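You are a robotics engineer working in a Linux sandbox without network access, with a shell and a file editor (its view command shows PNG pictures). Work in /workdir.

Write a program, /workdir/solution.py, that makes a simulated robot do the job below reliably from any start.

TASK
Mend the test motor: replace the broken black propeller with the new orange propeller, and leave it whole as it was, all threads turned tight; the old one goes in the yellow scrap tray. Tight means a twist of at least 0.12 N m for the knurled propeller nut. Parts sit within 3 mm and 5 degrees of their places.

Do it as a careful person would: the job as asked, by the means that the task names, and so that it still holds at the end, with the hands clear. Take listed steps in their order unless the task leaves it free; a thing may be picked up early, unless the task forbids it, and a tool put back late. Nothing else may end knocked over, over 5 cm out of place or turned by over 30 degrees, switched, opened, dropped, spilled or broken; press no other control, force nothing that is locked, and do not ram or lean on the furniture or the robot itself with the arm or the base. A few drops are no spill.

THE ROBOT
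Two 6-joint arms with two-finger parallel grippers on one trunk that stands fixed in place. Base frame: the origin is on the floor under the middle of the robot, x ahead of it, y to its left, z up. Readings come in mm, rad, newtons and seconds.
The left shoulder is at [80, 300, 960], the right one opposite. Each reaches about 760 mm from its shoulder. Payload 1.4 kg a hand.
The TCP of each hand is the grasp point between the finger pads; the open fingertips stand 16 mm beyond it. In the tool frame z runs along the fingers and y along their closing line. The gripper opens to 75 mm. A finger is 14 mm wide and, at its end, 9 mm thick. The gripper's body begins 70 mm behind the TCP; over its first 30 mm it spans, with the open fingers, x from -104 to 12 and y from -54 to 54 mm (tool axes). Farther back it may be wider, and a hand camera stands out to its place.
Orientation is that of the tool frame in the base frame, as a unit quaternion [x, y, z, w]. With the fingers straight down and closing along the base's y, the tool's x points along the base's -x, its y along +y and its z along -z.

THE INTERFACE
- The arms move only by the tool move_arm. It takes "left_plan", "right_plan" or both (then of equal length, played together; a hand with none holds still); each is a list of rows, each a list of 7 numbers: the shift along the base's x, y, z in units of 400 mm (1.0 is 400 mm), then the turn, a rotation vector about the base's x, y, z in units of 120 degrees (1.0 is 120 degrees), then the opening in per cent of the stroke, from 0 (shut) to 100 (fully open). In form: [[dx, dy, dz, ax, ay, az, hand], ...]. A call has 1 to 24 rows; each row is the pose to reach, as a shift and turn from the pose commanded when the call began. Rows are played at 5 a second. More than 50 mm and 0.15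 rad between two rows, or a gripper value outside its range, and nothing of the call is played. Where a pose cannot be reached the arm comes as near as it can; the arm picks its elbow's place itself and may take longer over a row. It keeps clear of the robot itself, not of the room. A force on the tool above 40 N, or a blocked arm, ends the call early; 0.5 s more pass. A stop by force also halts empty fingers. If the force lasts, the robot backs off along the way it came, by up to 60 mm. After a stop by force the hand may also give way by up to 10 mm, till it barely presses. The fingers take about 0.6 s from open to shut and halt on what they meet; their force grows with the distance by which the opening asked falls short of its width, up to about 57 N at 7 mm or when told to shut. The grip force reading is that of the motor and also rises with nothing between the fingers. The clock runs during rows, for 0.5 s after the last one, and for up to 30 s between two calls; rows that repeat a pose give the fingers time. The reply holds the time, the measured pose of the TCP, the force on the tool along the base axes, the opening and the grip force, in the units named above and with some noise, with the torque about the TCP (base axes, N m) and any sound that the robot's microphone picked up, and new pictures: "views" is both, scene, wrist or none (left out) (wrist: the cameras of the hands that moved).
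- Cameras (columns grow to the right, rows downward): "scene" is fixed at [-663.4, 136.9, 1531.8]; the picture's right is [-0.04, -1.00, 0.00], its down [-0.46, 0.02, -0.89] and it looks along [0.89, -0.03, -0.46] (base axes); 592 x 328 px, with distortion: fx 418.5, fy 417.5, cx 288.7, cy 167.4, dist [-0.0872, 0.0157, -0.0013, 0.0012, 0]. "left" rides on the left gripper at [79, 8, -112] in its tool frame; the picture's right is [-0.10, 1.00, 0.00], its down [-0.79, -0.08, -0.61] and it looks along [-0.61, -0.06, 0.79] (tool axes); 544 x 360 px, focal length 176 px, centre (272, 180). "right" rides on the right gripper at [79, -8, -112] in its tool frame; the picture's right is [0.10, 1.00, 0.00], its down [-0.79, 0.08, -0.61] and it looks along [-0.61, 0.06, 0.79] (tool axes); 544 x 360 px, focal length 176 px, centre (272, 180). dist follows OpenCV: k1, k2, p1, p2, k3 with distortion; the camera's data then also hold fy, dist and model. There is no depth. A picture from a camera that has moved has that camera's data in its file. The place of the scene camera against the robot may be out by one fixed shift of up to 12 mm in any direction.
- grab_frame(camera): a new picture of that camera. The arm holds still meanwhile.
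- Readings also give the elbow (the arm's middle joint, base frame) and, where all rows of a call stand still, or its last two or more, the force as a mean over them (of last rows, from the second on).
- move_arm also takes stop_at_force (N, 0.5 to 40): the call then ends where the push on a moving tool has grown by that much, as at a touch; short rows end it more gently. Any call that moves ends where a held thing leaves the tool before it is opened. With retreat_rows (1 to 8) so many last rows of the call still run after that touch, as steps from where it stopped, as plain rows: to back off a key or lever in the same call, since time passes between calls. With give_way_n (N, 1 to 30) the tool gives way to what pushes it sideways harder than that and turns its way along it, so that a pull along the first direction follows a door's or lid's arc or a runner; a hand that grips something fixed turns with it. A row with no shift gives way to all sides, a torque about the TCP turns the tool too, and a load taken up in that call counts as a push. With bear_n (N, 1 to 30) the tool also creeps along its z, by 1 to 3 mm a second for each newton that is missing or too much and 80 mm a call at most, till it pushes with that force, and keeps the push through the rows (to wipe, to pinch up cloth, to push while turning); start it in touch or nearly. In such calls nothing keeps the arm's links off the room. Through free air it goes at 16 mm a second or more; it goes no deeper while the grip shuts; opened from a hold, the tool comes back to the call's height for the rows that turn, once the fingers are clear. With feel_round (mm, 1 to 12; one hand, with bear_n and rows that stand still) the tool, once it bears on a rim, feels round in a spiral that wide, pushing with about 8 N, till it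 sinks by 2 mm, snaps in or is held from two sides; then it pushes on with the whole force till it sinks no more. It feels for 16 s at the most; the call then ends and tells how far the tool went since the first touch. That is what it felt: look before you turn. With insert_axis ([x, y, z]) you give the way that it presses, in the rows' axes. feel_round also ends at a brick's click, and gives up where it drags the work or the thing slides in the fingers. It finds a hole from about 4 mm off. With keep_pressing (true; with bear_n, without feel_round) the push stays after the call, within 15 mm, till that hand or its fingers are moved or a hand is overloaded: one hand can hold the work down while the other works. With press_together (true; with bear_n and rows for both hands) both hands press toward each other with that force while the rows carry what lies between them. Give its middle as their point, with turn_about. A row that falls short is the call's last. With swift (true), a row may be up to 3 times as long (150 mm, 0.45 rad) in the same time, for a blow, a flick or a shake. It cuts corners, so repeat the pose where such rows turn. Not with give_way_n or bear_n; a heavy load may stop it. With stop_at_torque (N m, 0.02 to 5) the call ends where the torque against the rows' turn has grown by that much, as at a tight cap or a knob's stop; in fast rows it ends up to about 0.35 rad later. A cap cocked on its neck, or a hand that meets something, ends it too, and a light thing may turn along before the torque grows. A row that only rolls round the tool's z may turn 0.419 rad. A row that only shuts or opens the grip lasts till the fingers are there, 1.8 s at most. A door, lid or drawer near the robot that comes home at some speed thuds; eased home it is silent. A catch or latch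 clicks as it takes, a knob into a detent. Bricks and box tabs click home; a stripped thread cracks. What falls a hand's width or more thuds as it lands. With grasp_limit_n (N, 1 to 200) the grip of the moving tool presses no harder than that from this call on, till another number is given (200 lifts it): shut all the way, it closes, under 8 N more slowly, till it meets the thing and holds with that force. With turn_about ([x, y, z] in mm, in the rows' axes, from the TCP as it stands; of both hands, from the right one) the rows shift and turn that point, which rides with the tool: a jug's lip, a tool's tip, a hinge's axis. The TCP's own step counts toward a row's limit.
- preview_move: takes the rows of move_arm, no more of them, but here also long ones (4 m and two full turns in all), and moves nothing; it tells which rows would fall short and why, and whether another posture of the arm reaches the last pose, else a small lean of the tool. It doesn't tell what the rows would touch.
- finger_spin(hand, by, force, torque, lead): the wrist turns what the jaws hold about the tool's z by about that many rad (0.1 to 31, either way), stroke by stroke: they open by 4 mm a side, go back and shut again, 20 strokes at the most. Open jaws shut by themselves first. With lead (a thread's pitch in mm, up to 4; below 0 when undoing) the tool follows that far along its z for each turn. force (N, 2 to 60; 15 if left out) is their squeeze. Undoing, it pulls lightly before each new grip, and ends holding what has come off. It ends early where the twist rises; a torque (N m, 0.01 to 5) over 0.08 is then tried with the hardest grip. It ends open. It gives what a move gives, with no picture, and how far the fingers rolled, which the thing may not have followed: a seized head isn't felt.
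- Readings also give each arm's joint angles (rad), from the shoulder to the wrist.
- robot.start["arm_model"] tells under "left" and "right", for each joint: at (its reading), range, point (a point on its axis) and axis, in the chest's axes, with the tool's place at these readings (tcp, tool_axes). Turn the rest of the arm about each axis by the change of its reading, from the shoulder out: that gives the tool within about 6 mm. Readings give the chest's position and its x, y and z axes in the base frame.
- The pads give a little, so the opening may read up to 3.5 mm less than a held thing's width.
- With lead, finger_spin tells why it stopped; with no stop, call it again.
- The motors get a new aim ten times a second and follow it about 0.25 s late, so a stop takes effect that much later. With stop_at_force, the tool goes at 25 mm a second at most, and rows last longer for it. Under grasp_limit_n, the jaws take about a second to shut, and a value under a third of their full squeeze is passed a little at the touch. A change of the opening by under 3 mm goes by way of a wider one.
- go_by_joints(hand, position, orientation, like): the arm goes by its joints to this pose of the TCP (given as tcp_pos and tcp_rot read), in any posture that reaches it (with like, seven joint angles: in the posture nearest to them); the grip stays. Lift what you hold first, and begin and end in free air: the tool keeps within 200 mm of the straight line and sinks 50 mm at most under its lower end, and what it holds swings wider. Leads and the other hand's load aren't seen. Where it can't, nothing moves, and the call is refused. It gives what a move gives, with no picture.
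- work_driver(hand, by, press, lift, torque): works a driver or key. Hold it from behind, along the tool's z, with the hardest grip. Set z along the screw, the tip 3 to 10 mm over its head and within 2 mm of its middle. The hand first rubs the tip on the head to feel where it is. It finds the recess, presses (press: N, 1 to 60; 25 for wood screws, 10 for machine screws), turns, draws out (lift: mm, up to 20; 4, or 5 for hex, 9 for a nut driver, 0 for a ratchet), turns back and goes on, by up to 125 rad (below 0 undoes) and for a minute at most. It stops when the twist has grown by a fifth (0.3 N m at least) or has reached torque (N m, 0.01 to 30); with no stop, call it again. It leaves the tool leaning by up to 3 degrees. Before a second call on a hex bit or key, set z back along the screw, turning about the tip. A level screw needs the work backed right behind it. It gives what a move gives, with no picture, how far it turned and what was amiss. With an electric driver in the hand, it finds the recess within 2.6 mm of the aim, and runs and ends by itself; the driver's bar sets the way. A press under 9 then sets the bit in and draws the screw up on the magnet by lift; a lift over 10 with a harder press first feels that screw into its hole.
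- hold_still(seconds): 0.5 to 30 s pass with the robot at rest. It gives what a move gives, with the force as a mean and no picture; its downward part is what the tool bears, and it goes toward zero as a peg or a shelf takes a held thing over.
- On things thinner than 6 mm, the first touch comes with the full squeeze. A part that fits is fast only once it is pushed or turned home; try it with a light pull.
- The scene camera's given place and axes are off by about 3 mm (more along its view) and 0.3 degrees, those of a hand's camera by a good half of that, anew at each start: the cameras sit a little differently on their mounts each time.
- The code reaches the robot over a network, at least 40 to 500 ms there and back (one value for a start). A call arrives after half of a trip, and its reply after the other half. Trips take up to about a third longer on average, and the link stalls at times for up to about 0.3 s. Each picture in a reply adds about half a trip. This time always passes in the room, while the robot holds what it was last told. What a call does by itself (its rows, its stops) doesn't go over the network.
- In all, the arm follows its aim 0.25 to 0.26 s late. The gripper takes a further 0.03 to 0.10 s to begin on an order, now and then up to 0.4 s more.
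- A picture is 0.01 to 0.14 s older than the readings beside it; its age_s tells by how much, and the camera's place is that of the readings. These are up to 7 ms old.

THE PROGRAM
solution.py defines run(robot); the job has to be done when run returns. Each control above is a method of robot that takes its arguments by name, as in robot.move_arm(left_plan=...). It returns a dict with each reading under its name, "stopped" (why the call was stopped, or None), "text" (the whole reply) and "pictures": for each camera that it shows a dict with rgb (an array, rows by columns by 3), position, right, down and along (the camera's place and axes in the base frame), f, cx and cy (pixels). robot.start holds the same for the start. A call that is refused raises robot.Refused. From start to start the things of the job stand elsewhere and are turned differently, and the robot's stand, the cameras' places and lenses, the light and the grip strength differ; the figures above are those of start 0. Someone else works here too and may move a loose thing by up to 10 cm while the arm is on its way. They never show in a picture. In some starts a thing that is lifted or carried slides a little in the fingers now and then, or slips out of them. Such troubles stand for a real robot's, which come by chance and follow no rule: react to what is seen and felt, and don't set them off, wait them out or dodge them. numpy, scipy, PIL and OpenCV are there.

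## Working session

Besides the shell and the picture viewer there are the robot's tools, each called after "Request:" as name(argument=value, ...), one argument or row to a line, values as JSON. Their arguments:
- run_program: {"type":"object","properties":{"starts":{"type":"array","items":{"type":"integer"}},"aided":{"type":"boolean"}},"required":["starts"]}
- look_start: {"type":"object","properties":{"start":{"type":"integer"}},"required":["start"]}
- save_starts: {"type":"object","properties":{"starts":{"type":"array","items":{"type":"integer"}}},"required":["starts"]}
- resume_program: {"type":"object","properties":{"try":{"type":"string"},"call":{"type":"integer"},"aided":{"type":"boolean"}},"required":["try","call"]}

Start 0 reads:
t: 0.0
left_tcp_pos: [397.0, 302.9, 886.4]
left_tcp_rot: [0.002, 1.0, 0.004, 0.003]
left_contact_force: [0.4, 0.4, -0.1]
left_moment: [0.02, 0.02, 0.02]
left_opening: 75.1
left_grip_force: 0.1
left_joint angles: [-0.003, 0.461, 0.0, 1.628, 1.047, 1.58, -0.007]
left_elbow: [199.7, 303.8, 1195.4]
right_tcp_pos: [397.7, -303.4, 885.0]
right_tcp_rot: [-0.001, 1.0, -0.004, 0.004]
right_contact_force: [0.3, -0.1, 0.3]
right_moment: [0.03, 0.0, -0.03]
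right_opening: 75.0
right_grip_force: 0.1
right_joint angles: [-0.005, 0.463, 0.0, 1.634, 1.038, 1.58, -0.007]
right_elbow: [198.3, -303.1, 1195.8]
chest position: [-0.1, -0.0, 959.9]
chest axes: [[1.0, 0.0, 0.0], [0.0, 1.0, 0.0], [0.0, 0.0, 1.0]]
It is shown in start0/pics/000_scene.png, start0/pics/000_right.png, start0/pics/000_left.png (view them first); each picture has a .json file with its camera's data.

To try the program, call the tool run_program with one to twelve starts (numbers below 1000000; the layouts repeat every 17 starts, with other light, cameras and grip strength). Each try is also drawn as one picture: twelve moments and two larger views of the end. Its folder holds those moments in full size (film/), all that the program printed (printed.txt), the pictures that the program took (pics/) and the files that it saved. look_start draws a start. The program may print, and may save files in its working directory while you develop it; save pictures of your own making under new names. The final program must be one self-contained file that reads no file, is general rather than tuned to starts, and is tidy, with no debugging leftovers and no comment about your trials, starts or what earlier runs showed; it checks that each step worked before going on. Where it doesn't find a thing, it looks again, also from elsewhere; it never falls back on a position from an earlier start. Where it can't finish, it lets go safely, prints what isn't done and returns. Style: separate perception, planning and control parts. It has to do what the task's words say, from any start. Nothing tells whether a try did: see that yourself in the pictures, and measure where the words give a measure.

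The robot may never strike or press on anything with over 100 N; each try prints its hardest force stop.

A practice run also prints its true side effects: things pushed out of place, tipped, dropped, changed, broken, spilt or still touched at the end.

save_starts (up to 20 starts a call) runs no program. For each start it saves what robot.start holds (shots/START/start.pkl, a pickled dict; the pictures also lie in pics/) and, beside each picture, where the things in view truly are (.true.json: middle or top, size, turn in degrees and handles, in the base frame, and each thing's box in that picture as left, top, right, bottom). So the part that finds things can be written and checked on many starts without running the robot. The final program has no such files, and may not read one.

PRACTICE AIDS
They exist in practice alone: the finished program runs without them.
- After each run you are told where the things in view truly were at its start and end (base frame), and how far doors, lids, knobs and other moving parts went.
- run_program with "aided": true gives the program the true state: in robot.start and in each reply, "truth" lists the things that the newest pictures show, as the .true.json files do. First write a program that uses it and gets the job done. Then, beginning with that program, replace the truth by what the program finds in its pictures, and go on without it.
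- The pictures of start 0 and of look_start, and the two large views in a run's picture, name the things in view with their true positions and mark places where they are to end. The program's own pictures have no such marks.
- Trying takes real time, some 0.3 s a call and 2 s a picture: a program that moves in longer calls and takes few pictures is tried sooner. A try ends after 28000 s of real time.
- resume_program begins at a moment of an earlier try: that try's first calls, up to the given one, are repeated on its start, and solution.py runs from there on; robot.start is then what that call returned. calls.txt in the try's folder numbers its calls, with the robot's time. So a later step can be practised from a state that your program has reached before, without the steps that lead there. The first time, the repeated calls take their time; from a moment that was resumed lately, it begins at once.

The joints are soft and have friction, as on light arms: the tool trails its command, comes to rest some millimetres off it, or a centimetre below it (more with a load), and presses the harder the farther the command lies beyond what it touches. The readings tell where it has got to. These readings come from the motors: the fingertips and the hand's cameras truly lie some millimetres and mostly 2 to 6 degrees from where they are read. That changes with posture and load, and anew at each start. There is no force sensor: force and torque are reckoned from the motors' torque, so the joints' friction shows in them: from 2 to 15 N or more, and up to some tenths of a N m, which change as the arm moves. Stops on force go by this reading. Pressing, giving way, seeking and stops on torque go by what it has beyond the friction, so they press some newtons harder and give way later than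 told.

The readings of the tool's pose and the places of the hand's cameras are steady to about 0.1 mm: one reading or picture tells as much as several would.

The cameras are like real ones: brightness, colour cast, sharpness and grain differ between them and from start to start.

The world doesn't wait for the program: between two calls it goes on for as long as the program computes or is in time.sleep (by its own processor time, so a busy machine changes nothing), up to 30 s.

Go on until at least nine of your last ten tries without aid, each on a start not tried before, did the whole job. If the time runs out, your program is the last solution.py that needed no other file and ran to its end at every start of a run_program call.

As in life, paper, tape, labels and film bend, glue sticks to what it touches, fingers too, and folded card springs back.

```bash
cd /workdir; ls -laR . | head -50; cat start0/pics/*.json; nproc; free -g; python3 -c "import sys,cv2,numpy,scipy;print(sys.version,cv2.__version__,numpy.__version__,scipy.__version__)"
```

```text
.:
total 16
drwxr-xr-x  4 agent agent 4096 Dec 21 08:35 .
drwxr-xr-x 22 root  root  4096 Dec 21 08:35 ..
drwxr-xr-x  2 agent agent 4096 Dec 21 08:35 pics
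drwxr-xr-x  3 agent agent 4096 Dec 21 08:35 start0

./pics:
total 8
drwxr-xr-x 2 agent agent 4096 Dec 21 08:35 .
drwxr-xr-x 4 agent agent 4096 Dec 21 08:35 ..

./start0:
total 12
drwxr-xr-x 3 agent agent 4096 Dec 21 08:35 .
drwxr-xr-x 4 agent agent 4096 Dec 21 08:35 ..
drwxr-xr-x 2 agent agent 4096 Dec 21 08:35 pics

./start0/pics:
total 776
drwxr-xr-x 2 agent agent   4096 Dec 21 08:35 .
drwxr-xr-x 3 agent agent   4096 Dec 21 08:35 ..
-rw-r--r-- 1 agent agent    197 Jan  1  1970 000_left.json
-rw-r--r-- 1 agent agent 273490 Jan  1  1970 000_left.png
-rw-r--r-- 1 agent agent    195 Jan  1  1970 000_right.json
-rw-r--r-- 1 agent agent 251253 Jan  1  1970 000_right.png
-rw-r--r-- 1 agent agent    275 Jan  1  1970 000_scene.json
-rw-r--r-- 1 agent agent 244099 Jan  1  1970 000_scene.png
{"position": [317.6, 310.0, 1000.0], "right": [0.1016, 0.9948, 0.0092], "down": [0.7833, -0.0857, 0.6158], "along": [0.6134, -0.0553, -0.7879], "f": 175.6, "cx": 272.0, "cy": 180.0, "age_s": 0.052}{"position": [317.8, -309.9, 997.2], "right": [-0.0993, 0.995, -0.0084], "down": [0.782, 0.0832, 0.6177], "along": [0.6154, 0.0547, -0.7864], "f": 175.6, "cx": 272.0, "cy": 180.0, "age_s": 0.051}{"position": [-663.4, 136.9, 1531.8], "right": [-0.037, -0.9993, 0.0], "down": [-0.4637, 0.0172, -0.8858], "along": [0.8852, -0.0328, -0.464], "f": 418.5, "cx": 288.7, "cy": 167.4, "fy": 417.5, "dist": [-0.0872, 0.0157, -0.0013, 0.0012, 0], "model": "radial", "age_s": 0.067}2
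               total        used        free      shared  buff/cache   available
Mem:               3           0           3           0           0           3
Swap:              0           0           0
3.13.15 (main, Aug  5 2026, 12:25:43) [GCC 15.3.0] 4.12.0 2.3.5 1.16.1
```

View /workdir/start0/pics/000_scene.png

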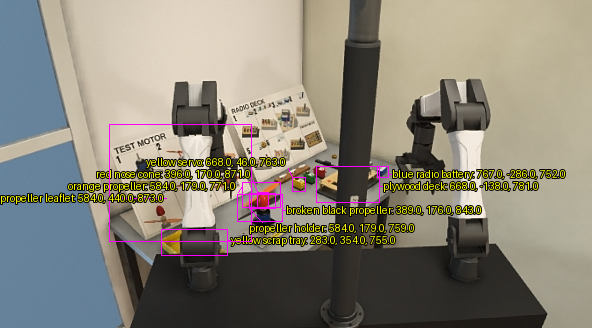

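View /workdir/start0/pics/000_right.png

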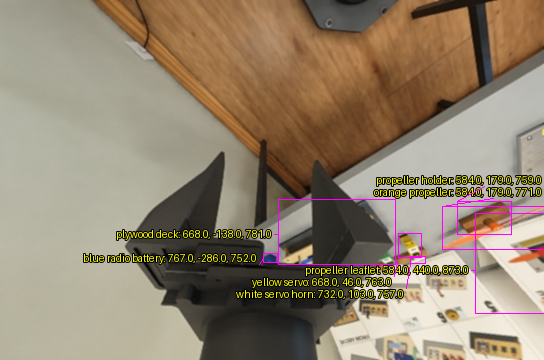

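View /workdir/start0/pics/000_left.png

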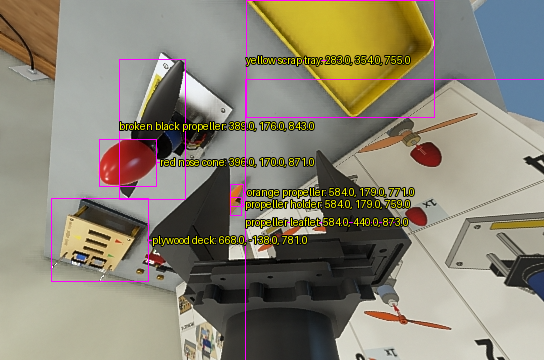

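Request:
save_starts(
  starts=[0,1,2,3,4,5,6,7,8,9,10,11,12,13,14,15,16],
)

```text
shots/0: start.pkl, pics/000_scene.true.json, pics/000_right.true.json, pics/000_left.true.json
shots/1: start.pkl, pics/000_scene.true.json, pics/000_right.true.json, pics/000_left.true.json
shots/2: start.pkl, pics/000_scene.true.json, pics/000_right.true.json, pics/000_left.true.json
shots/3: start.pkl, pics/000_scene.true.json, pics/000_right.true.json, pics/000_left.true.json
shots/4: start.pkl, pics/000_scene.true.json, pics/000_right.true.json, pics/000_left.true.json
shots/5: start.pkl, pics/000_scene.true.json, pics/000_right.true.json, pics/000_left.true.json
shots/6: start.pkl, pics/000_scene.true.json, pics/000_right.true.json, pics/000_left.true.json
shots/7: start.pkl, pics/000_scene.true.json, pics/000_right.true.json, pics/000_left.true.json
shots/8: start.pkl, pics/000_scene.true.json, pics/000_right.true.json, pics/000_left.true.json
shots/9: start.pkl, pics/000_scene.true.json, pics/000_right.true.json, pics/000_left.true.json
shots/10: start.pkl, pics/000_scene.true.json, pics/000_right.true.json, pics/000_left.true.json
shots/11: start.pkl, pics/000_scene.true.json, pics/000_right.true.json, pics/000_left.true.json
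shots/12: start.pkl, pics/000_scene.true.json, pics/000_right.true.json, pics/000_left.true.json
shots/13: start.pkl, pics/000_scene.true.json, pics/000_right.true.json, pics/000_left.true.json
shots/14: start.pkl, pics/000_scene.true.json, pics/000_right.true.json, pics/000_left.true.json
shots/15: start.pkl, pics/000_scene.true.json, pics/000_right.true.json, pics/000_left.true.json
shots/16: start.pkl, pics/000_scene.true.json, pics/000_right.true.json, pics/000_left.true.json
```

Request:
look_start(
  start=1,
)

```text
t: 0.0
left_tcp_pos: [396.2, 296.5, 890.8]
left_tcp_rot: [0.009, 1.0, -0.004, -0.007]
left_contact_force: [-0.1, -0.5, -0.8]
left_moment: [0.01, 0.0, 0.04]
left_opening: 75.0
left_grip_force: 0.0
left_joint angles: [0.007, 0.473, 0.0, 1.599, 1.086, 1.562, -0.01]
left_elbow: [200.3, 298.2, 1194.8]
right_tcp_pos: [396.4, -300.0, 884.8]
right_tcp_rot: [-0.006, 1.0, -0.004, 0.001]
right_contact_force: [0.8, 0.0, 0.5]
right_moment: [-0.02, 0.01, 0.0]
right_opening: 75.1
right_grip_force: 0.1
right_joint angles: [0.005, 0.463, 0.0, 1.634, 1.044, 1.578, -0.007]
right_elbow: [200.5, -299.6, 1198.3]
chest position: [0.0, -0.1, 960.0]
chest axes: [[1.0, 0.0, 0.0], [0.0, 1.0, 0.0], [0.0, 0.0, 1.0]]
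pictures: runs/002_start1/pics/000_scene.png, runs/002_start1/pics/000_right.png, runs/002_start1/pics/000_left.png
```

```bash
cd /workdir; ls -R shots/0; for f in shots/0/pics/*.true.json; do echo $f; python3 -m json.tool --compact $f; done; python3 -c "
import pickle
d=pickle.load(open('shots/0/start.pkl','rb'))
for k,v in d.items():
    if k=='pictures':
        for c,p in v.items(): print(c,{a:(b if a!='rgb' else b.shape) for a,b in p.items()})
    else: print(k,':',v)
"
```

```text
shots/0:
pics
start.pkl

shots/0/pics:
000_left.json
000_left.png
000_left.true.json
000_right.json
000_right.png
000_right.true.json
000_scene.json
000_scene.png
000_scene.true.json
shots/0/pics/000_left.true.json
{"time_s":0.0,"things":[{"name":"orange propeller","centre":[584.0,179.0,771.0],"size":[203.0,19.0,11.0],"yaw":-38.0,"tilt":0,"foot_top_z":[766.0,777.0],"box":[230,184,243,206]},{"name":"red nose cone","centre":[396.0,170.0,871.0],"size":[35.0,33.0,42.0],"yaw":-45.0,"tilt":0,"foot_top_z":[850.0,892.0],"box":[99,139,156,186]},{"name":"broken black propeller","centre":[389.0,176.0,843.0],"size":[184.0,19.0,11.0],"yaw":-45.0,"tilt":0,"foot_top_z":[838.0,849.0],"box":[119,59,185,199]},{"name":"yellow scrap tray","centre":[283.0,354.0,755.0],"size":[100.0,250.0,30.0],"yaw":-45.0,"tilt":0,"foot_top_z":[740.0,770.0],"box":[246,0,434,117]},{"name":"propeller leaflet","centre":[584.0,440.0,873.0],"size":[420.0,193.0,265.0],"yaw":-48.0,"tilt":0,"foot_top_z":[740.0,1005.0],"box":[245,79,544,360]},{"name":"propeller holder","centre":[584.0,179.0,759.0],"size":[80.0,50.0,39.0],"yaw":-38.0,"tilt":0,"foot_top_z":[740.0,779.0],"box":[230,197,241,215]},{"name":"plywood deck","centre":[668.0,-138.0,781.0],"size":[224.0,130.0,82.0],"yaw":-45.0,"tilt":0,"foot_top_z":[740.0,822.0],"box":[51,198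,148,281]},{"name":"blue radio battery","centre":[767.0,-286.0,752.0],"size":[48.0,24.0,24.0],"yaw":-40.0,"tilt":0,"foot_top_z":[740.0,764.0]},{"name":"yellow servo","centre":[668.0,46.0,763.0],"size":[20.0,54.0,46.0],"yaw":-48.0,"tilt":0,"foot_top_z":[740.0,786.0]},{"name":"white servo horn","centre":[732.0,103.0,757.0],"size":[36.0,12.0,10.0],"yaw":-45.0,"tilt":0,"foot_top_z":[752.0,761.0]}]}
shots/0/pics/000_right.true.json
{"time_s":0.0,"things":[{"name":"orange propeller","centre":[584.0,179.0,771.0],"size":[203.0,19.0,11.0],"yaw":-38.0,"tilt":0,"foot_top_z":[766.0,777.0],"box":[442,206,544,249]},{"name":"red nose cone","centre":[396.0,170.0,871.0],"size":[35.0,33.0,42.0],"yaw":-45.0,"tilt":0,"foot_top_z":[850.0,892.0]},{"name":"broken black propeller","centre":[389.0,176.0,843.0],"size":[184.0,19.0,11.0],"yaw":-45.0,"tilt":0,"foot_top_z":[838.0,849.0]},{"name":"yellow scrap tray","centre":[283.0,354.0,755.0],"size":[100.0,250.0,30.0],"yaw":-45.0,"tilt":0,"foot_top_z":[740.0,770.0]},{"name":"propeller leaflet","centre":[584.0,440.0,873.0],"size":[420.0,193.0,265.0],"yaw":-48.0,"tilt":0,"foot_top_z":[740.0,1005.0],"box":[475,213,544,313]},{"name":"propeller holder","centre":[584.0,179.0,759.0],"size":[80.0,50.0,39.0],"yaw":-38.0,"tilt":0,"foot_top_z":[740.0,779.0],"box":[457,201,511,234]},{"name":"plywood deck","centre":[668.0,-138.0,781.0],"size":[224.0,130.0,82.0],"yaw":-45.0,"tilt":0,"foot_top_z":[740.0,822.0],"box":[278,199,395,264]},{"name":"blue radio battery","centre":[767.0,-286.0,752.0],"size":[48.0,24.0,24.0],"yaw":-40.0,"tilt":0,"foot_top_z":[740.0,764.0],"box":[263,253,277,262]},{"name":"yellow servo","centre":[668.0,46.0,763.0],"size":[20.0,54.0,46.0],"yaw":-48.0,"tilt":0,"foot_top_z":[740.0,786.0],"box":[398,233,421,257]},{"name":"white servo horn","centre":[732.0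,103.0,757.0],"size":[36.0,12.0,10.0],"yaw":-45.0,"tilt":0,"foot_top_z":[752.0,761.0],"box":[410,256,425,263]}]}
shots/0/pics/000_scene.true.json
{"time_s":0.0,"things":[{"name":"orange propeller","centre":[584.0,179.0,771.0],"size":[203.0,19.0,11.0],"yaw":-38.0,"tilt":0,"foot_top_z":[766.0,777.0],"box":[242,182,280,207]},{"name":"red nose cone","centre":[396.0,170.0,871.0],"size":[35.0,33.0,42.0],"yaw":-45.0,"tilt":0,"foot_top_z":[850.0,892.0],"box":[257,192,268,207]},{"name":"broken black propeller","centre":[389.0,176.0,843.0],"size":[184.0,19.0,11.0],"yaw":-45.0,"tilt":0,"foot_top_z":[838.0,849.0],"box":[237,194,282,221]},{"name":"yellow scrap tray","centre":[283.0,354.0,755.0],"size":[100.0,250.0,30.0],"yaw":-45.0,"tilt":0,"foot_top_z":[740.0,770.0],"box":[161,229,227,255]},{"name":"propeller leaflet","centre":[584.0,440.0,873.0],"size":[420.0,193.0,265.0],"yaw":-48.0,"tilt":0,"foot_top_z":[740.0,1005.0],"box":[109,124,251,241]},{"name":"propeller holder","centre":[584.0,179.0,759.0],"size":[80.0,50.0,39.0],"yaw":-38.0,"tilt":0,"foot_top_z":[740.0,779.0],"box":[249,193,275,208]},{"name":"plywood deck","centre":[668.0,-138.0,781.0],"size":[224.0,130.0,82.0],"yaw":-45.0,"tilt":0,"foot_top_z":[740.0,822.0],"box":[316,166,379,202]},{"name":"blue radio battery","centre":[767.0,-286.0,752.0],"size":[48.0,24.0,24.0],"yaw":-40.0,"tilt":0,"foot_top_z":[740.0,764.0],"box":[377,166,388,177]},{"name":"yellow servo","centre":[668.0,46.0,763.0],"size":[20.0,54.0,46.0],"yaw":-48.0,"tilt":0,"foot_top_z":[740.0,786.0],"box":[292,177,305,191]},{"name":"white servo horn","centre":[732.0,103.0,757.0],"size":[36.0,12.0,10.0],"yaw":-45.0,"tilt":0,"foot_top_z":[752.0,761.0]}]}
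stopped : None
text : t: 0.0
left_tcp_pos: [397.0, 302.9, 886.4]
left_tcp_rot: [0.002, 1.0, 0.004, 0.003]
left_contact_force: [0.4, 0.4, -0.1]
left_moment: [0.02, 0.02, 0.02]
left_opening: 75.1
left_grip_force: 0.1
left_joint angles: [-0.003, 0.461, 0.0, 1.628, 1.047, 1.58, -0.007]
left_elbow: [199.7, 303.8, 1195.4]
right_tcp_pos: [397.7, -303.4, 885.0]
right_tcp_rot: [-0.001, 1.0, -0.004, 0.004]
right_contact_force: [0.3, -0.1, 0.3]
right_moment: [0.03, 0.0, -0.03]
right_opening: 75.0
right_grip_force: 0.1
right_joint angles: [-0.005, 0.463, 0.0, 1.634, 1.038, 1.58, -0.007]
right_elbow: [198.3, -303.1, 1195.8]
chest position: [-0.1, -0.0, 959.9]
chest axes: [[1.0, 0.0, 0.0], [0.0, 1.0, 0.0], [0.0, 0.0, 1.0]]
t : 0.0
left_tcp_pos : [397.0, 302.9, 886.4]
left_tcp_rot : [0.002, 1.0, 0.004, 0.003]
left_contact_force : [0.4, 0.4, -0.1]
left_moment : [0.02, 0.02, 0.02]
left_opening : 75.1
left_grip_force : 0.1
left_joint angles : [-0.003, 0.461, 0.0, 1.628, 1.047, 1.58, -0.007]
left_elbow : [199.7, 303.8, 1195.4]
right_tcp_pos : [397.7, -303.4, 885.0]
right_tcp_rot : [-0.001, 1.0, -0.004, 0.004]
right_contact_force : [0.3, -0.1, 0.3]
right_moment : [0.03, 0.0, -0.03]
right_opening : 75.0
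right_grip_force : 0.1
right_joint angles : [-0.005, 0.463, 0.0, 1.634, 1.038, 1.58, -0.007]
right_elbow : [198.3, -303.1, 1195.8]
chest position : [-0.1, -0.0, 959.9]
chest axes : [[1.0, 0.0, 0.0], [0.0, 1.0, 0.0], [0.0, 0.0, 1.0]]
scene {'position': array([-663.4,  136.9, 1531.8]), 'right': array([-0.037 , -0.9993,  0.    ]), 'down': array([-0.4637,  0.0172, -0.8858]), 'along': array([ 0.8852, -0.0328, -0.464 ]), 'f': 418.5, 'cx': 288.7, 'cy': 167.4, 'fy': 417.5, 'dist': array([-0.0872,  0.0157, -0.0013,  0.0012,  0.    ]), 'model': 'radial', 'age_s': 0.067, 'rgb': (328, 592, 3)}
right {'position': array([ 317.8, -309.9,  997.2]), 'right': array([-0.0993,  0.995 , -0.0084]), 'down': array([0.782 , 0.0832, 0.6177]), 'along': array([ 0.6154,  0.0547, -0.7864]), 'f': 175.6, 'cx': 272.0, 'cy': 180.0, 'age_s': 0.051, 'rgb': (360, 544, 3)}
left {'position': array([ 317.6,  310. , 1000. ]), 'right': array([0.1016, 0.9948, 0.0092]), 'down': array([ 0.7833, -0.0857,  0.6158]), 'along': array([ 0.6134, -0.0553, -0.7879]), 'f': 175.6, 'cx': 272.0, 'cy': 180.0, 'age_s': 0.052, 'rgb': (360, 544, 3)}
arm_model : {'left': {'at': [-0.00419, 0.46077, 0.0, 1.62909, 1.04632, 1.57917, -0.00768], 'range': [[-2.58309, 3.01942], [-1.53589, 2.05949], [0.0, 0.0], [0.03491, 3.05433], [-1.53589, 1.53589], [0.03491, 3.10669], [-2.05949, 2.05949]], 'point': [[60.0, 300.0, -40.9], [80.0, 300.1, 0.0], [80.0, 300.1, 0.0], [197.4, 300.5, 236.5], [439.9, 301.5, 167.0], [479.8, 301.7, 93.2], [440.4, 301.9, 57.7]], 'axis': [[0.0, 0.0, -1.0], [-0.0041, 1.0, 0.0], [0.0, 0.0, 0.0], [-0.0041, 1.0, 0.0], [-0.0041, 1.0, 0.0], [1.0, 0.0041, 0.0053], [-0.0053, -0.0083, 1.0]], 'slides': [False, False, False, False, False, False, False], 'tcp': [397.1, 303.1, -73.5], 'tool_axes': [[-1.0, 0.0035, -0.0053], [0.0035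, 1.0, 0.0083], [0.0053, 0.0083, -1.0]]}, 'right': {'at': [-0.00541, 0.46216, 0.0, 1.63276, 1.03865, 1.57882, -0.0075], 'range': [[-2.58309, 3.01942], [-1.53589, 2.05949], [0.0, 0.0], [0.03491, 3.05433], [-1.53589, 1.53589], [0.03491, 3.10669], [-2.05949, 2.05949]], 'point': [[60.0, -300.0, -40.9], [80.0, -300.1, 0.0], [80.0, -300.1, 0.0], [197.7, -300.7, 236.3], [439.8, -302.0, 165.6], [479.9, -302.3, 91.9], [440.7, -302.4, 56.3]], 'axis': [[0.0, 0.0, 1.0], [0.0055, 1.0, 0.0], [0.0, 0.0, 0.0], [0.0055, 1.0, 0.0], [0.0055, 1.0, 0.0], [-1.0, 0.0055, -0.008], [0.008, -0.0081, -0.9999]], 'slides': [False, False, False, False, False, False, False], 'tcp': [397.8, -303.5, -75.0], 'tool_axes': [[-1.0, -0.002, -0.008], [-0.002, 1.0, -0.0081], [0.008, -0.0081, -0.9999]]}}
```

View /workdir/runs/002_start1/pics/000_scene.png

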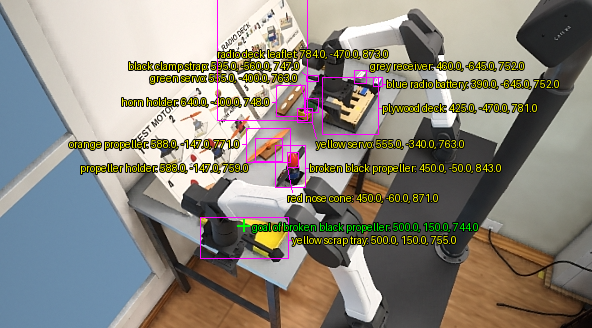

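```bash
cd /workdir; mkdir -p dev; cat > dev/sheet.py <<'E'
import json,glob,cv2,numpy as np
for s in range(17):
    T={}
    for f in glob.glob(f'shots/{s}/pics/*.true.json'):
        for t in json.load(open(f))['things']: T[t['name']]=t
    print(s,'cam',json.load(open(f'shots/{s}/pics/000_scene.json'))['position'])
    for n in ['red nose cone','broken black propeller','orange propeller','propeller holder','yellow scrap tray','propeller leaflet']:
        t=T.get(n)
        if t: print('    ',n,t['centre'],t['size'],t['yaw'])
    print('    others',[n for n in T if n not in ['red nose cone','broken black propeller','orange propeller','propeller holder','yellow scrap tray','propeller leaflet']])
for cam in ['scene','left','right']:
  for k in range(2):
    ims=[cv2.imread(f'shots/{s}/pics/000_{cam}.png') for s in range(k*9,min(17,k*9+9))]
    ims=[cv2.resize(i,(592,328)) if cam=='scene' else i for i in ims]
    for j,i in enumerate(ims): cv2.putText(i,str(k*9+j),(5,25),0,0.9,(0,0,255),2)
    while len(ims)<9: ims.append(ims[0]*0)
    cv2.imwrite(f'dev/sheet_{cam}{k}.png',np.vstack([np.hstack(ims[r*3:r*3+3]) for r in range(3)]))
E
python3 dev/sheet.py
```

```text
0 cam [-663.4, 136.9, 1531.8]
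     red nose cone [396.0, 170.0, 871.0] [35.0, 33.0, 42.0] -45.0
     broken black propeller [389.0, 176.0, 843.0] [184.0, 19.0, 11.0] -45.0
     orange propeller [584.0, 179.0, 771.0] [203.0, 19.0, 11.0] -38.0
     propeller holder [584.0, 179.0, 759.0] [80.0, 50.0, 39.0] -38.0
     yellow scrap tray [283.0, 354.0, 755.0] [100.0, 250.0, 30.0] -45.0
     propeller leaflet [584.0, 440.0, 873.0] [420.0, 193.0, 265.0] -48.0
    others ['plywood deck', 'blue radio battery', 'yellow servo', 'white servo horn']
1 cam [80.5, 639.8, 1828.2]
     red nose cone [450.0, -60.0, 871.0] [35.0, 33.0, 42.0] -90.0
     broken black propeller [450.0, -50.0, 843.0] [184.0, 19.0, 11.0] -90.0
     orange propeller [588.0, -147.0, 771.0] [203.0, 19.0, 11.0] -104.0
     propeller holder [588.0, -147.0, 759.0] [80.0, 50.0, 39.0] -104.0
     yellow scrap tray [500.0, 150.0, 755.0] [100.0, 250.0, 30.0] -90.0
    others ['scrap tray', 'yellow servo', 'plywood deck', 'green servo', 'red servo', 'white servo horn', 'horn holder', 'black clamp strap', 'blue radio battery', 'grey receiver', 'radio deck leaflet']
2 cam [120.4, 382.7, 1589.8]
     red nose cone [450.0, -160.0, 871.0] [35.0, 33.0, 42.0] -90.0
     broken black propeller [450.0, -150.0, 843.0] [184.0, 19.0, 11.0] -90.0
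     orange propeller [563.0, -184.0, 771.0] [203.0, 19.0, 11.0] -86.0
     propeller holder [563.0, -184.0, 759.0] [80.0, 50.0, 39.0] -86.0
     yellow scrap tray [500.0, 50.0, 755.0] [100.0, 250.0, 30.0] -90.0
     propeller leaflet [760.0, -86.0, 873.0] [420.0, 193.0, 265.0] -89.0
    others ['scrap tray', 'green servo', 'plywood deck', 'white servo horn', 'red servo', 'horn holder', 'black clamp strap']
3 cam [-174.5, 558.6, 1773.1]
     red nose cone [450.0, -160.0, 871.0] [35.0, 33.0, 42.0] -90.0
     broken black propeller [450.0, -150.0, 843.0] [184.0, 19.0, 11.0] -90.0
     orange propeller [584.0, -156.0, 771.0] [203.0, 19.0, 11.0] -68.0
     propeller holder [584.0, -156.0, 759.0] [80.0, 50.0, 39.0] -68.0
     yellow scrap tray [500.0, 50.0, 755.0] [100.0, 250.0, 30.0] -90.0
     propeller leaflet [777.0, -97.0, 873.0] [420.0, 193.0, 265.0] -88.0
    others ['scrap tray', 'yellow servo', 'green servo', 'plywood deck', 'red servo', 'horn holder', 'white servo horn', 'black clamp strap']
4 cam [28.1, -6.6, 1480.8]
     red nose cone [400.0, 40.0, 871.0] [35.0, 33.0, 42.0] -90.0
     broken black propeller [400.0, 50.0, 843.0] [184.0, 19.0, 11.0] -90.0
     orange propeller [536.0, -23.0, 771.0] [203.0, 19.0, 11.0] -103.0
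     yellow scrap tray [450.0, 250.0, 755.0] [100.0, 250.0, 30.0] -90.0
    others ['scrap tray', 'plywood deck', 'green servo', 'yellow servo', 'red servo', 'white servo horn', 'horn holder', 'black clamp strap', 'grey receiver', 'blue radio battery']
5 cam [266.1, -180.0, 1722.2]
     red nose cone [450.0, -110.0, 871.0] [35.0, 33.0, 42.0] -90.0
     broken black propeller [450.0, -100.0, 843.0] [184.0, 19.0, 11.0] -90.0
     orange propeller [602.0, -167.0, 771.0] [203.0, 19.0, 11.0] -74.0
     propeller holder [602.0, -167.0, 759.0] [80.0, 50.0, 39.0] -74.0
     yellow scrap tray [500.0, 100.0, 755.0] [100.0, 250.0, 30.0] -90.0
     propeller leaflet [773.0, -57.0, 873.0] [420.0, 193.0, 265.0] -87.0
    others ['scrap tray', 'green servo', 'plywood deck', 'red servo', 'white servo horn', 'horn holder', 'black clamp strap', 'grey receiver', 'radio deck leaflet']
6 cam [399.4, -482.7, 1566.5]
     red nose cone [361.0, 205.0, 871.0] [35.0, 33.0, 42.0] -45.0
     broken black propeller [354.0, 212.0, 843.0] [184.0, 19.0, 11.0] -45.0
     orange propeller [465.0, 208.0, 771.0] [203.0, 19.0, 11.0] -78.0
     propeller holder [465.0, 208.0, 759.0] [80.0, 50.0, 39.0] -78.0
     yellow scrap tray [247.0, 389.0, 755.0] [100.0, 250.0, 30.0] -45.0
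     propeller leaflet [535.0, 461.0, 873.0] [420.0, 193.0, 265.0] -45.0
    others ['scrap tray', 'plywood deck', 'yellow servo', 'white servo horn', 'blue radio battery', 'green servo', 'horn holder', 'grey receiver']
7 cam [138.3, -19.1, 1733.2]
     red nose cone [400.0, -110.0, 871.0] [35.0, 33.0, 42.0] -90.0
     broken black propeller [400.0, -100.0, 843.0] [184.0, 19.0, 11.0] -90.0
     orange propeller [483.0, -231.0, 771.0] [203.0, 19.0, 11.0] -99.0
     propeller holder [483.0, -231.0, 759.0] [80.0, 50.0, 39.0] -99.0
     yellow scrap tray [450.0, 100.0, 755.0] [100.0, 250.0, 30.0] -90.0
     propeller leaflet [709.0, -52.0, 873.0] [420.0, 193.0, 265.0] -88.0
    others ['scrap tray', 'green servo', 'white servo horn', 'plywood deck', 'red servo', 'horn holder', 'black clamp strap', 'radio deck leaflet', 'grey receiver']
8 cam [109.7, 105.2, 1658.9]
     red nose cone [400.0, -60.0, 871.0] [35.0, 33.0, 42.0] -90.0
     broken black propeller [400.0, -50.0, 843.0] [184.0, 19.0, 11.0] -90.0
     orange propeller [501.0, -16.0, 771.0] [203.0, 19.0, 11.0] -102.0
     propeller holder [501.0, -16.0, 759.0] [80.0, 50.0, 39.0] -102.0
     yellow scrap tray [450.0, 150.0, 755.0] [100.0, 250.0, 30.0] -90.0
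    others ['scrap tray', 'yellow servo', 'green servo', 'plywood deck', 'red servo', 'white servo horn', 'horn holder', 'black clamp strap', 'grey receiver', 'blue radio battery', 'radio deck leaflet']
9 cam [-5.7, 877.3, 1604.3]
     red nose cone [400.0, 40.0, 871.0] [35.0, 33.0, 42.0] -90.0
     broken black propeller [400.0, 50.0, 843.0] [184.0, 19.0, 11.0] -90.0
     orange propeller [553.0, -89.0, 771.0] [203.0, 19.0, 11.0] -112.0
     yellow scrap tray [450.0, 250.0, 755.0] [100.0, 250.0, 30.0] -90.0
    others ['scrap tray', 'plywood deck', 'green servo', 'yellow servo', 'red servo', 'white servo horn', 'horn holder', 'black clamp strap', 'grey receiver', 'blue radio battery']
10 cam [42.4, 348.6, 1546.7]
     red nose cone [400.0, -60.0, 871.0] [35.0, 33.0, 42.0] -90.0
     broken black propeller [400.0, -50.0, 843.0] [184.0, 19.0, 11.0] -90.0
     orange propeller [479.0, -93.0, 771.0] [203.0, 19.0, 11.0] -95.0
     propeller holder [479.0, -93.0, 759.0] [80.0, 50.0, 39.0] -95.0
     yellow scrap tray [450.0, 150.0, 755.0] [100.0, 250.0, 30.0] -90.0
    others ['scrap tray', 'yellow servo', 'green servo', 'plywood deck', 'red servo', 'white servo horn', 'horn holder', 'black clamp strap', 'grey receiver', 'blue radio battery']
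11 cam [171.5, 403.3, 1545.7]
     red nose cone [450.0, -60.0, 871.0] [35.0, 33.0, 42.0] -90.0
     broken black propeller [450.0, -50.0, 843.0] [184.0, 19.0, 11.0] -90.0
     orange propeller [609.0, -56.0, 771.0] [203.0, 19.0, 11.0] -107.0
     propeller holder [609.0, -56.0, 759.0] [80.0, 50.0, 39.0] -107.0
     yellow scrap tray [500.0, 150.0, 755.0] [100.0, 250.0, 30.0] -90.0
    others ['scrap tray', 'yellow servo', 'plywood deck', 'green servo', 'red servo', 'white servo horn', 'horn holder', 'black clamp strap', 'blue radio battery']
12 cam [378.2, -471.2, 1568.1]
     red nose cone [361.0, 134.0, 871.0] [35.0, 33.0, 42.0] -45.0
     broken black propeller [354.0, 141.0, 843.0] [184.0, 19.0, 11.0] -45.0
     orange propeller [491.0, 88.0, 771.0] [203.0, 19.0, 11.0] -19.0
     propeller holder [491.0, 88.0, 759.0] [80.0, 50.0, 39.0] -19.0
     yellow scrap tray [247.0, 318.0, 755.0] [100.0, 250.0, 30.0] -45.0
     propeller leaflet [536.0, 402.0, 873.0] [420.0, 193.0, 265.0] -43.0
    others ['scrap tray', 'plywood deck', 'blue radio battery', 'yellow servo', 'white servo horn', 'grey receiver', 'green servo', 'red servo']
13 cam [291.7, 462.8, 1557.5]
     red nose cone [450.0, -60.0, 871.0] [35.0, 33.0, 42.0] -90.0
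     broken black propeller [450.0, -50.0, 843.0] [184.0, 19.0, 11.0] -90.0
     orange propeller [479.0, -183.0, 771.0] [203.0, 19.0, 11.0] -81.0
     propeller holder [479.0, -183.0, 759.0] [80.0, 50.0, 39.0] -81.0
     yellow scrap tray [500.0, 150.0, 755.0] [100.0, 250.0, 30.0] -90.0
    others ['scrap tray', 'yellow servo', 'plywood deck', 'green servo', 'red servo', 'white servo horn', 'horn holder', 'black clamp strap', 'blue radio battery']
14 cam [-139.8, 578.2, 1717.9]
     red nose cone [450.0, -60.0, 871.0] [35.0, 33.0, 42.0] -90.0
     broken black propeller [450.0, -50.0, 843.0] [184.0, 19.0, 11.0] -90.0
     orange propeller [634.0, -79.0, 771.0] [203.0, 19.0, 11.0] -85.0
     propeller holder [634.0, -79.0, 759.0] [80.0, 50.0, 39.0] -85.0
     yellow scrap tray [500.0, 150.0, 755.0] [100.0, 250.0, 30.0] -90.0
    others ['scrap tray', 'yellow servo', 'plywood deck', 'green servo', 'red servo', 'white servo horn', 'horn holder', 'black clamp strap', 'blue radio battery', 'grey receiver', 'radio deck leaflet']
15 cam [168.0, 206.9, 1708.6]
     red nose cone [400.0, -160.0, 871.0] [35.0, 33.0, 42.0] -90.0
     broken black propeller [400.0, -150.0, 843.0] [184.0, 19.0, 11.0] -90.0
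     orange propeller [439.0, -284.0, 771.0] [203.0, 19.0, 11.0] -93.0
     propeller holder [439.0, -284.0, 759.0] [80.0, 50.0, 39.0] -93.0
     yellow scrap tray [450.0, 50.0, 755.0] [100.0, 250.0, 30.0] -90.0
     propeller leaflet [707.0, -92.0, 873.0] [420.0, 193.0, 265.0] -90.0
    others ['scrap tray', 'yellow servo', 'green servo', 'plywood deck', 'red servo', 'horn holder', 'white servo horn', 'black clamp strap', 'radio deck leaflet']
16 cam [83.3, 592.7, 1883.1]
     red nose cone [450.0, -160.0, 871.0] [35.0, 33.0, 42.0] -90.0
     broken black propeller [450.0, -150.0, 843.0] [184.0, 19.0, 11.0] -90.0
     orange propeller [544.0, -213.0, 771.0] [203.0, 19.0, 11.0] -105.0
     propeller holder [544.0, -213.0, 759.0] [80.0, 50.0, 39.0] -105.0
     yellow scrap tray [500.0, 50.0, 755.0] [100.0, 250.0, 30.0] -90.0
     propeller leaflet [772.0, -85.0, 873.0] [420.0, 193.0, 265.0] -92.0
    others ['scrap tray', 'green servo', 'plywood deck', 'red servo', 'horn holder', 'white servo horn', 'black clamp strap']
```

View /workdir/dev/sheet_scene0.png

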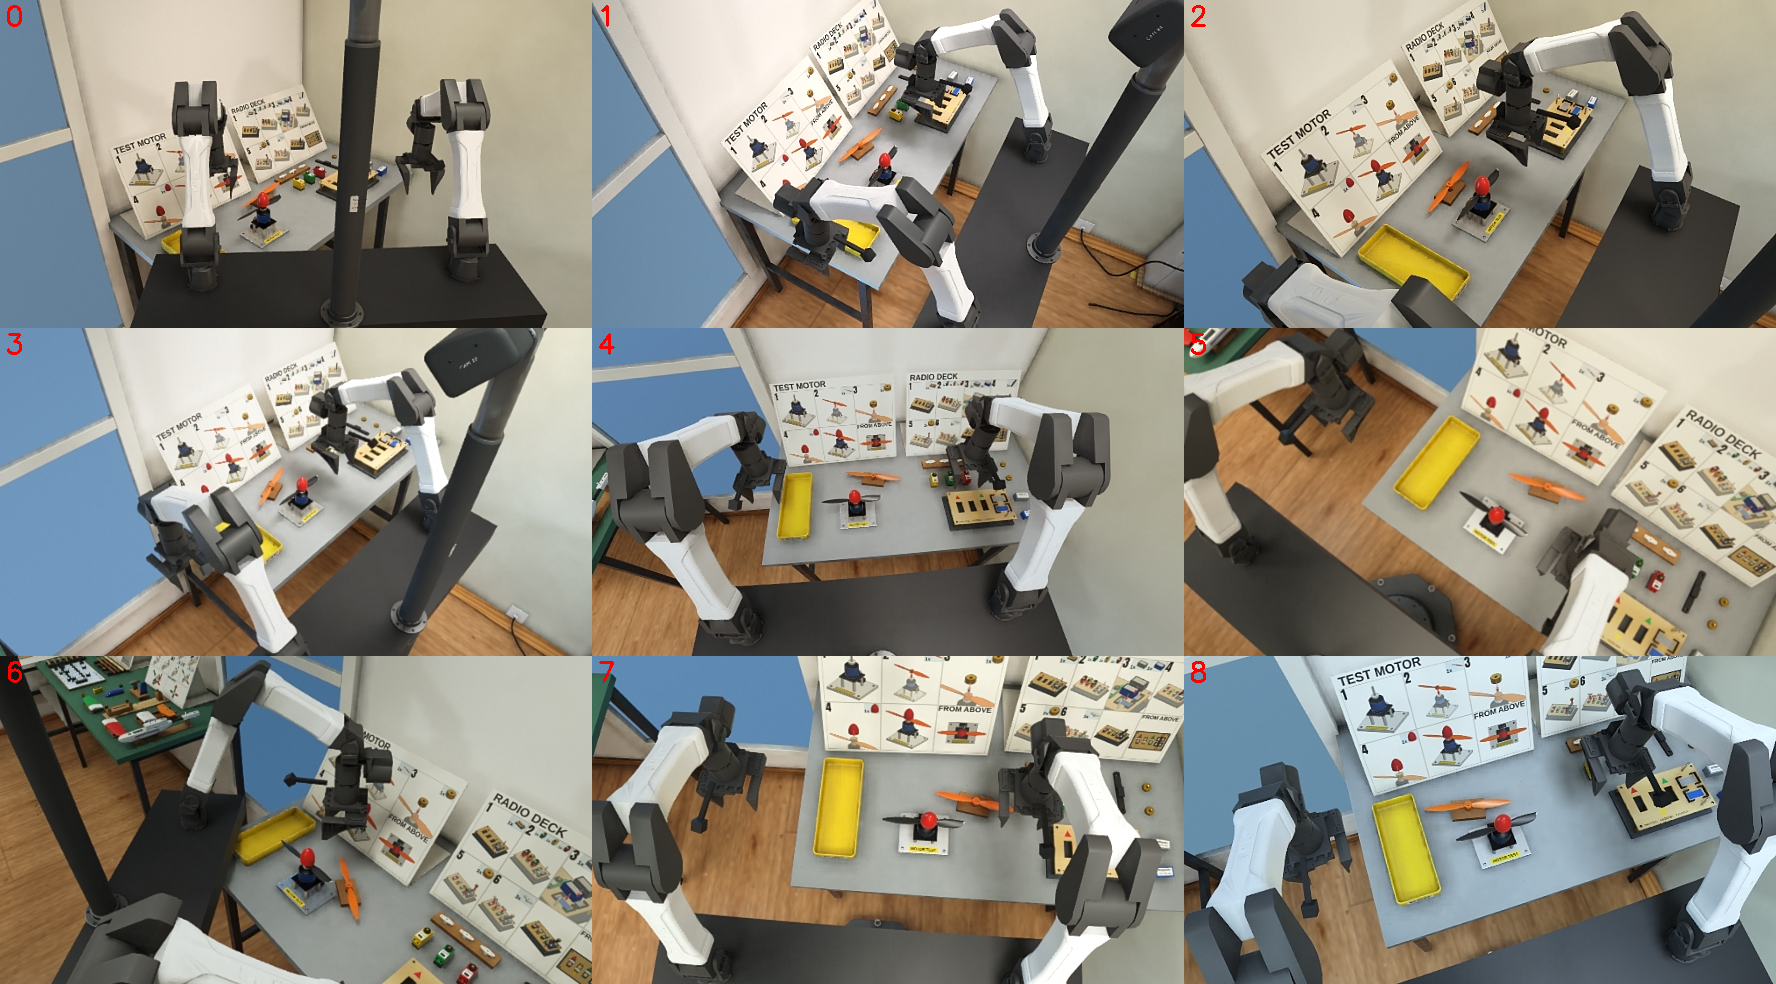

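View /workdir/dev/sheet_left0.png

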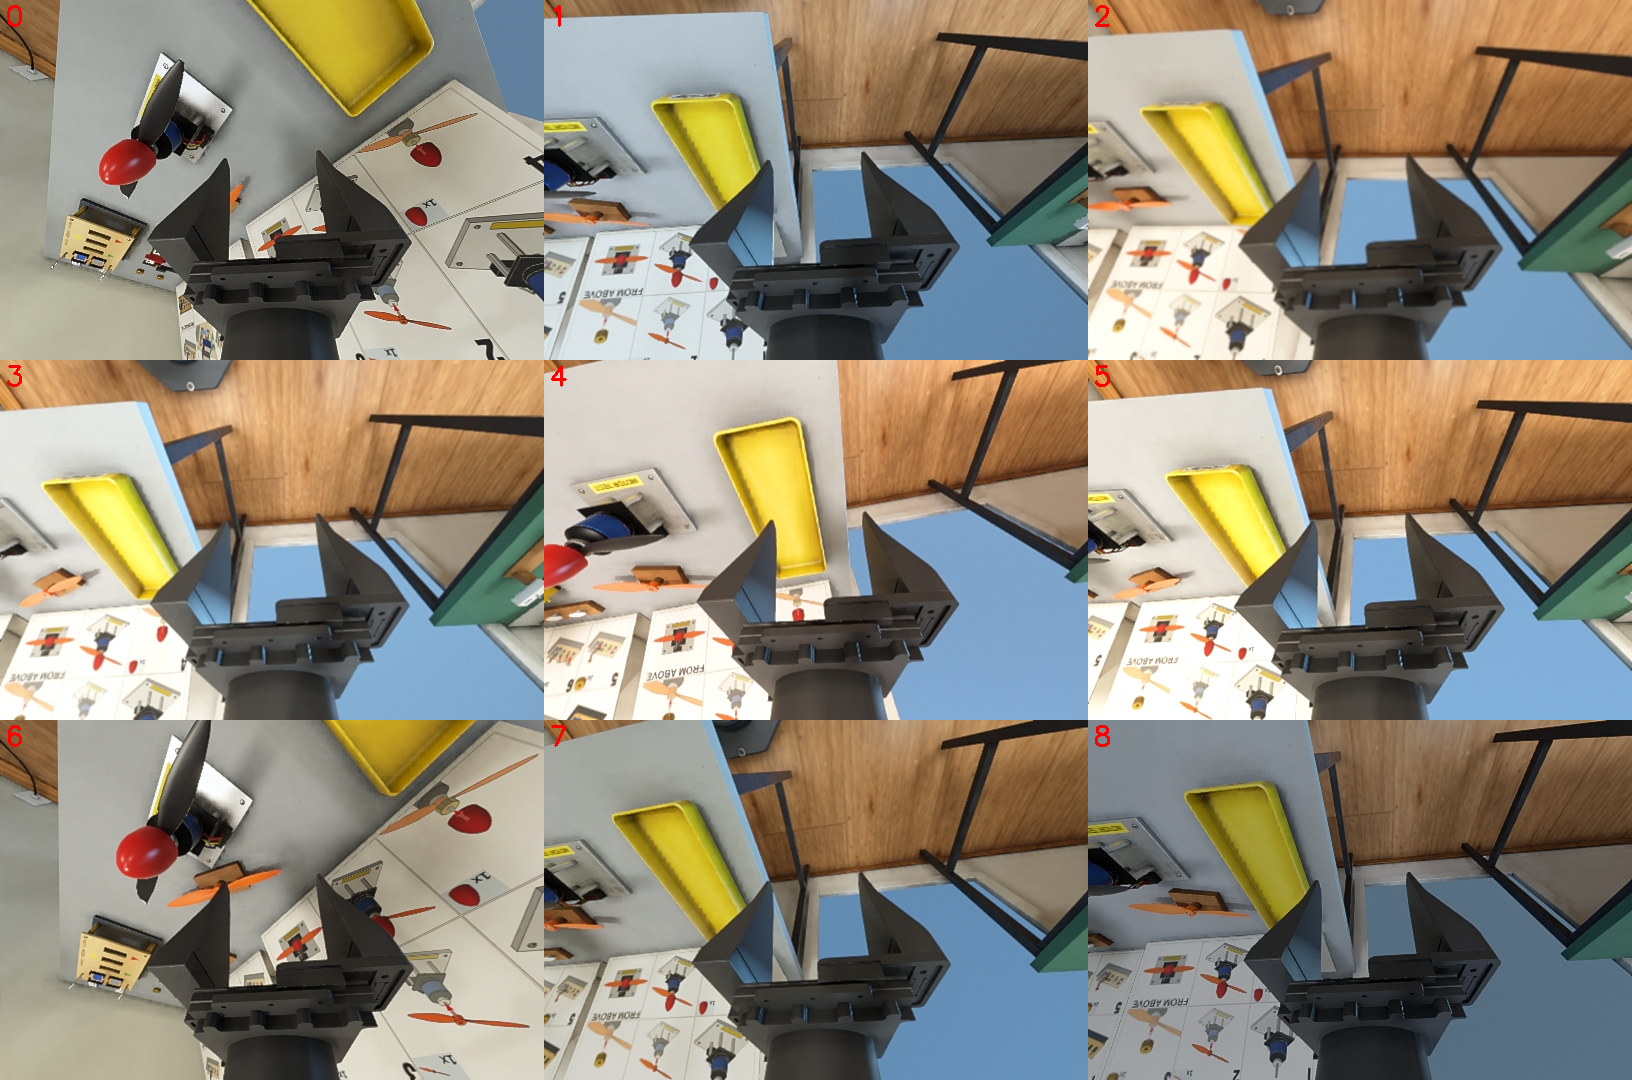

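```bash
cd /workdir; cat > solution.py <<'E'
import numpy as np, os, sys, time
from scipy.spatial.transform import Rotation as Rot
DOWN=Rot.from_quat([0,1,0,0])
class Arm:
    def __init__(s,robot,side):
        s.r=robot;s.side=side;s.last=robot.start;s.open=100
    @property
    def p(s): return np.array(s.last[s.side+'_tcp_pos'])
    @property
    def R(s): return Rot.from_quat(s.last[s.side+'_tcp_rot'])
    def go(s,p,R,views=None,**k):
        d=np.array(p,float)-s.p; w=(R*s.R.inv()).as_rotvec()
        n=int(max(np.linalg.norm(d)/35,np.linalg.norm(w)/0.12))+1
        rows=[list(d*(i+1)/n/400)+list(w*(i+1)/n/(2*np.pi/3))+[s.open] for i in range(n)]
        kw={s.side+'_plan':rows}
        if views: kw['views']=views
        s.last=s.r.move_arm(**kw,**k)
        print('go',np.round(p,1),'->',s.p,np.degrees((s.R*R.inv()).as_rotvec()).round(1),s.last['stopped'],s.last[s.side+'_contact_force'],s.last['t'])
        return s.last
def run(robot):
    print(os.getcwd(),os.listdir('.'),sys.path,[m for m in dir(robot) if not m.startswith('_')])
    a=Arm(robot,'left')
    a.go([400,300,980],DOWN)
    def ry(d): return Rot.from_euler('y',d,degrees=True)
    r=a.go([520,110,960],ry(-25)*DOWN,'wrist')
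    print(r['text']); print(r.get('truth'))
    a.go([560,190,930],ry(-35)*DOWN,'wrist')
    a.go([560,30,930],ry(-35)*DOWN,'wrist')
    a.go([400,40,960],DOWN,'both')
    a.go([400,40,915],DOWN,'wrist')
    a.go([340,40,915],DOWN,'wrist')
    a.go([340,40,860],ry(-30)*DOWN,'wrist')
    a.go([340,40,830],ry(-50)*DOWN,'wrist')
    a.go([330,40,930],DOWN)
    r=robot.grab_frame(camera='left'); print(r.keys(), r['text'])
E
```

```text
(no output)
```

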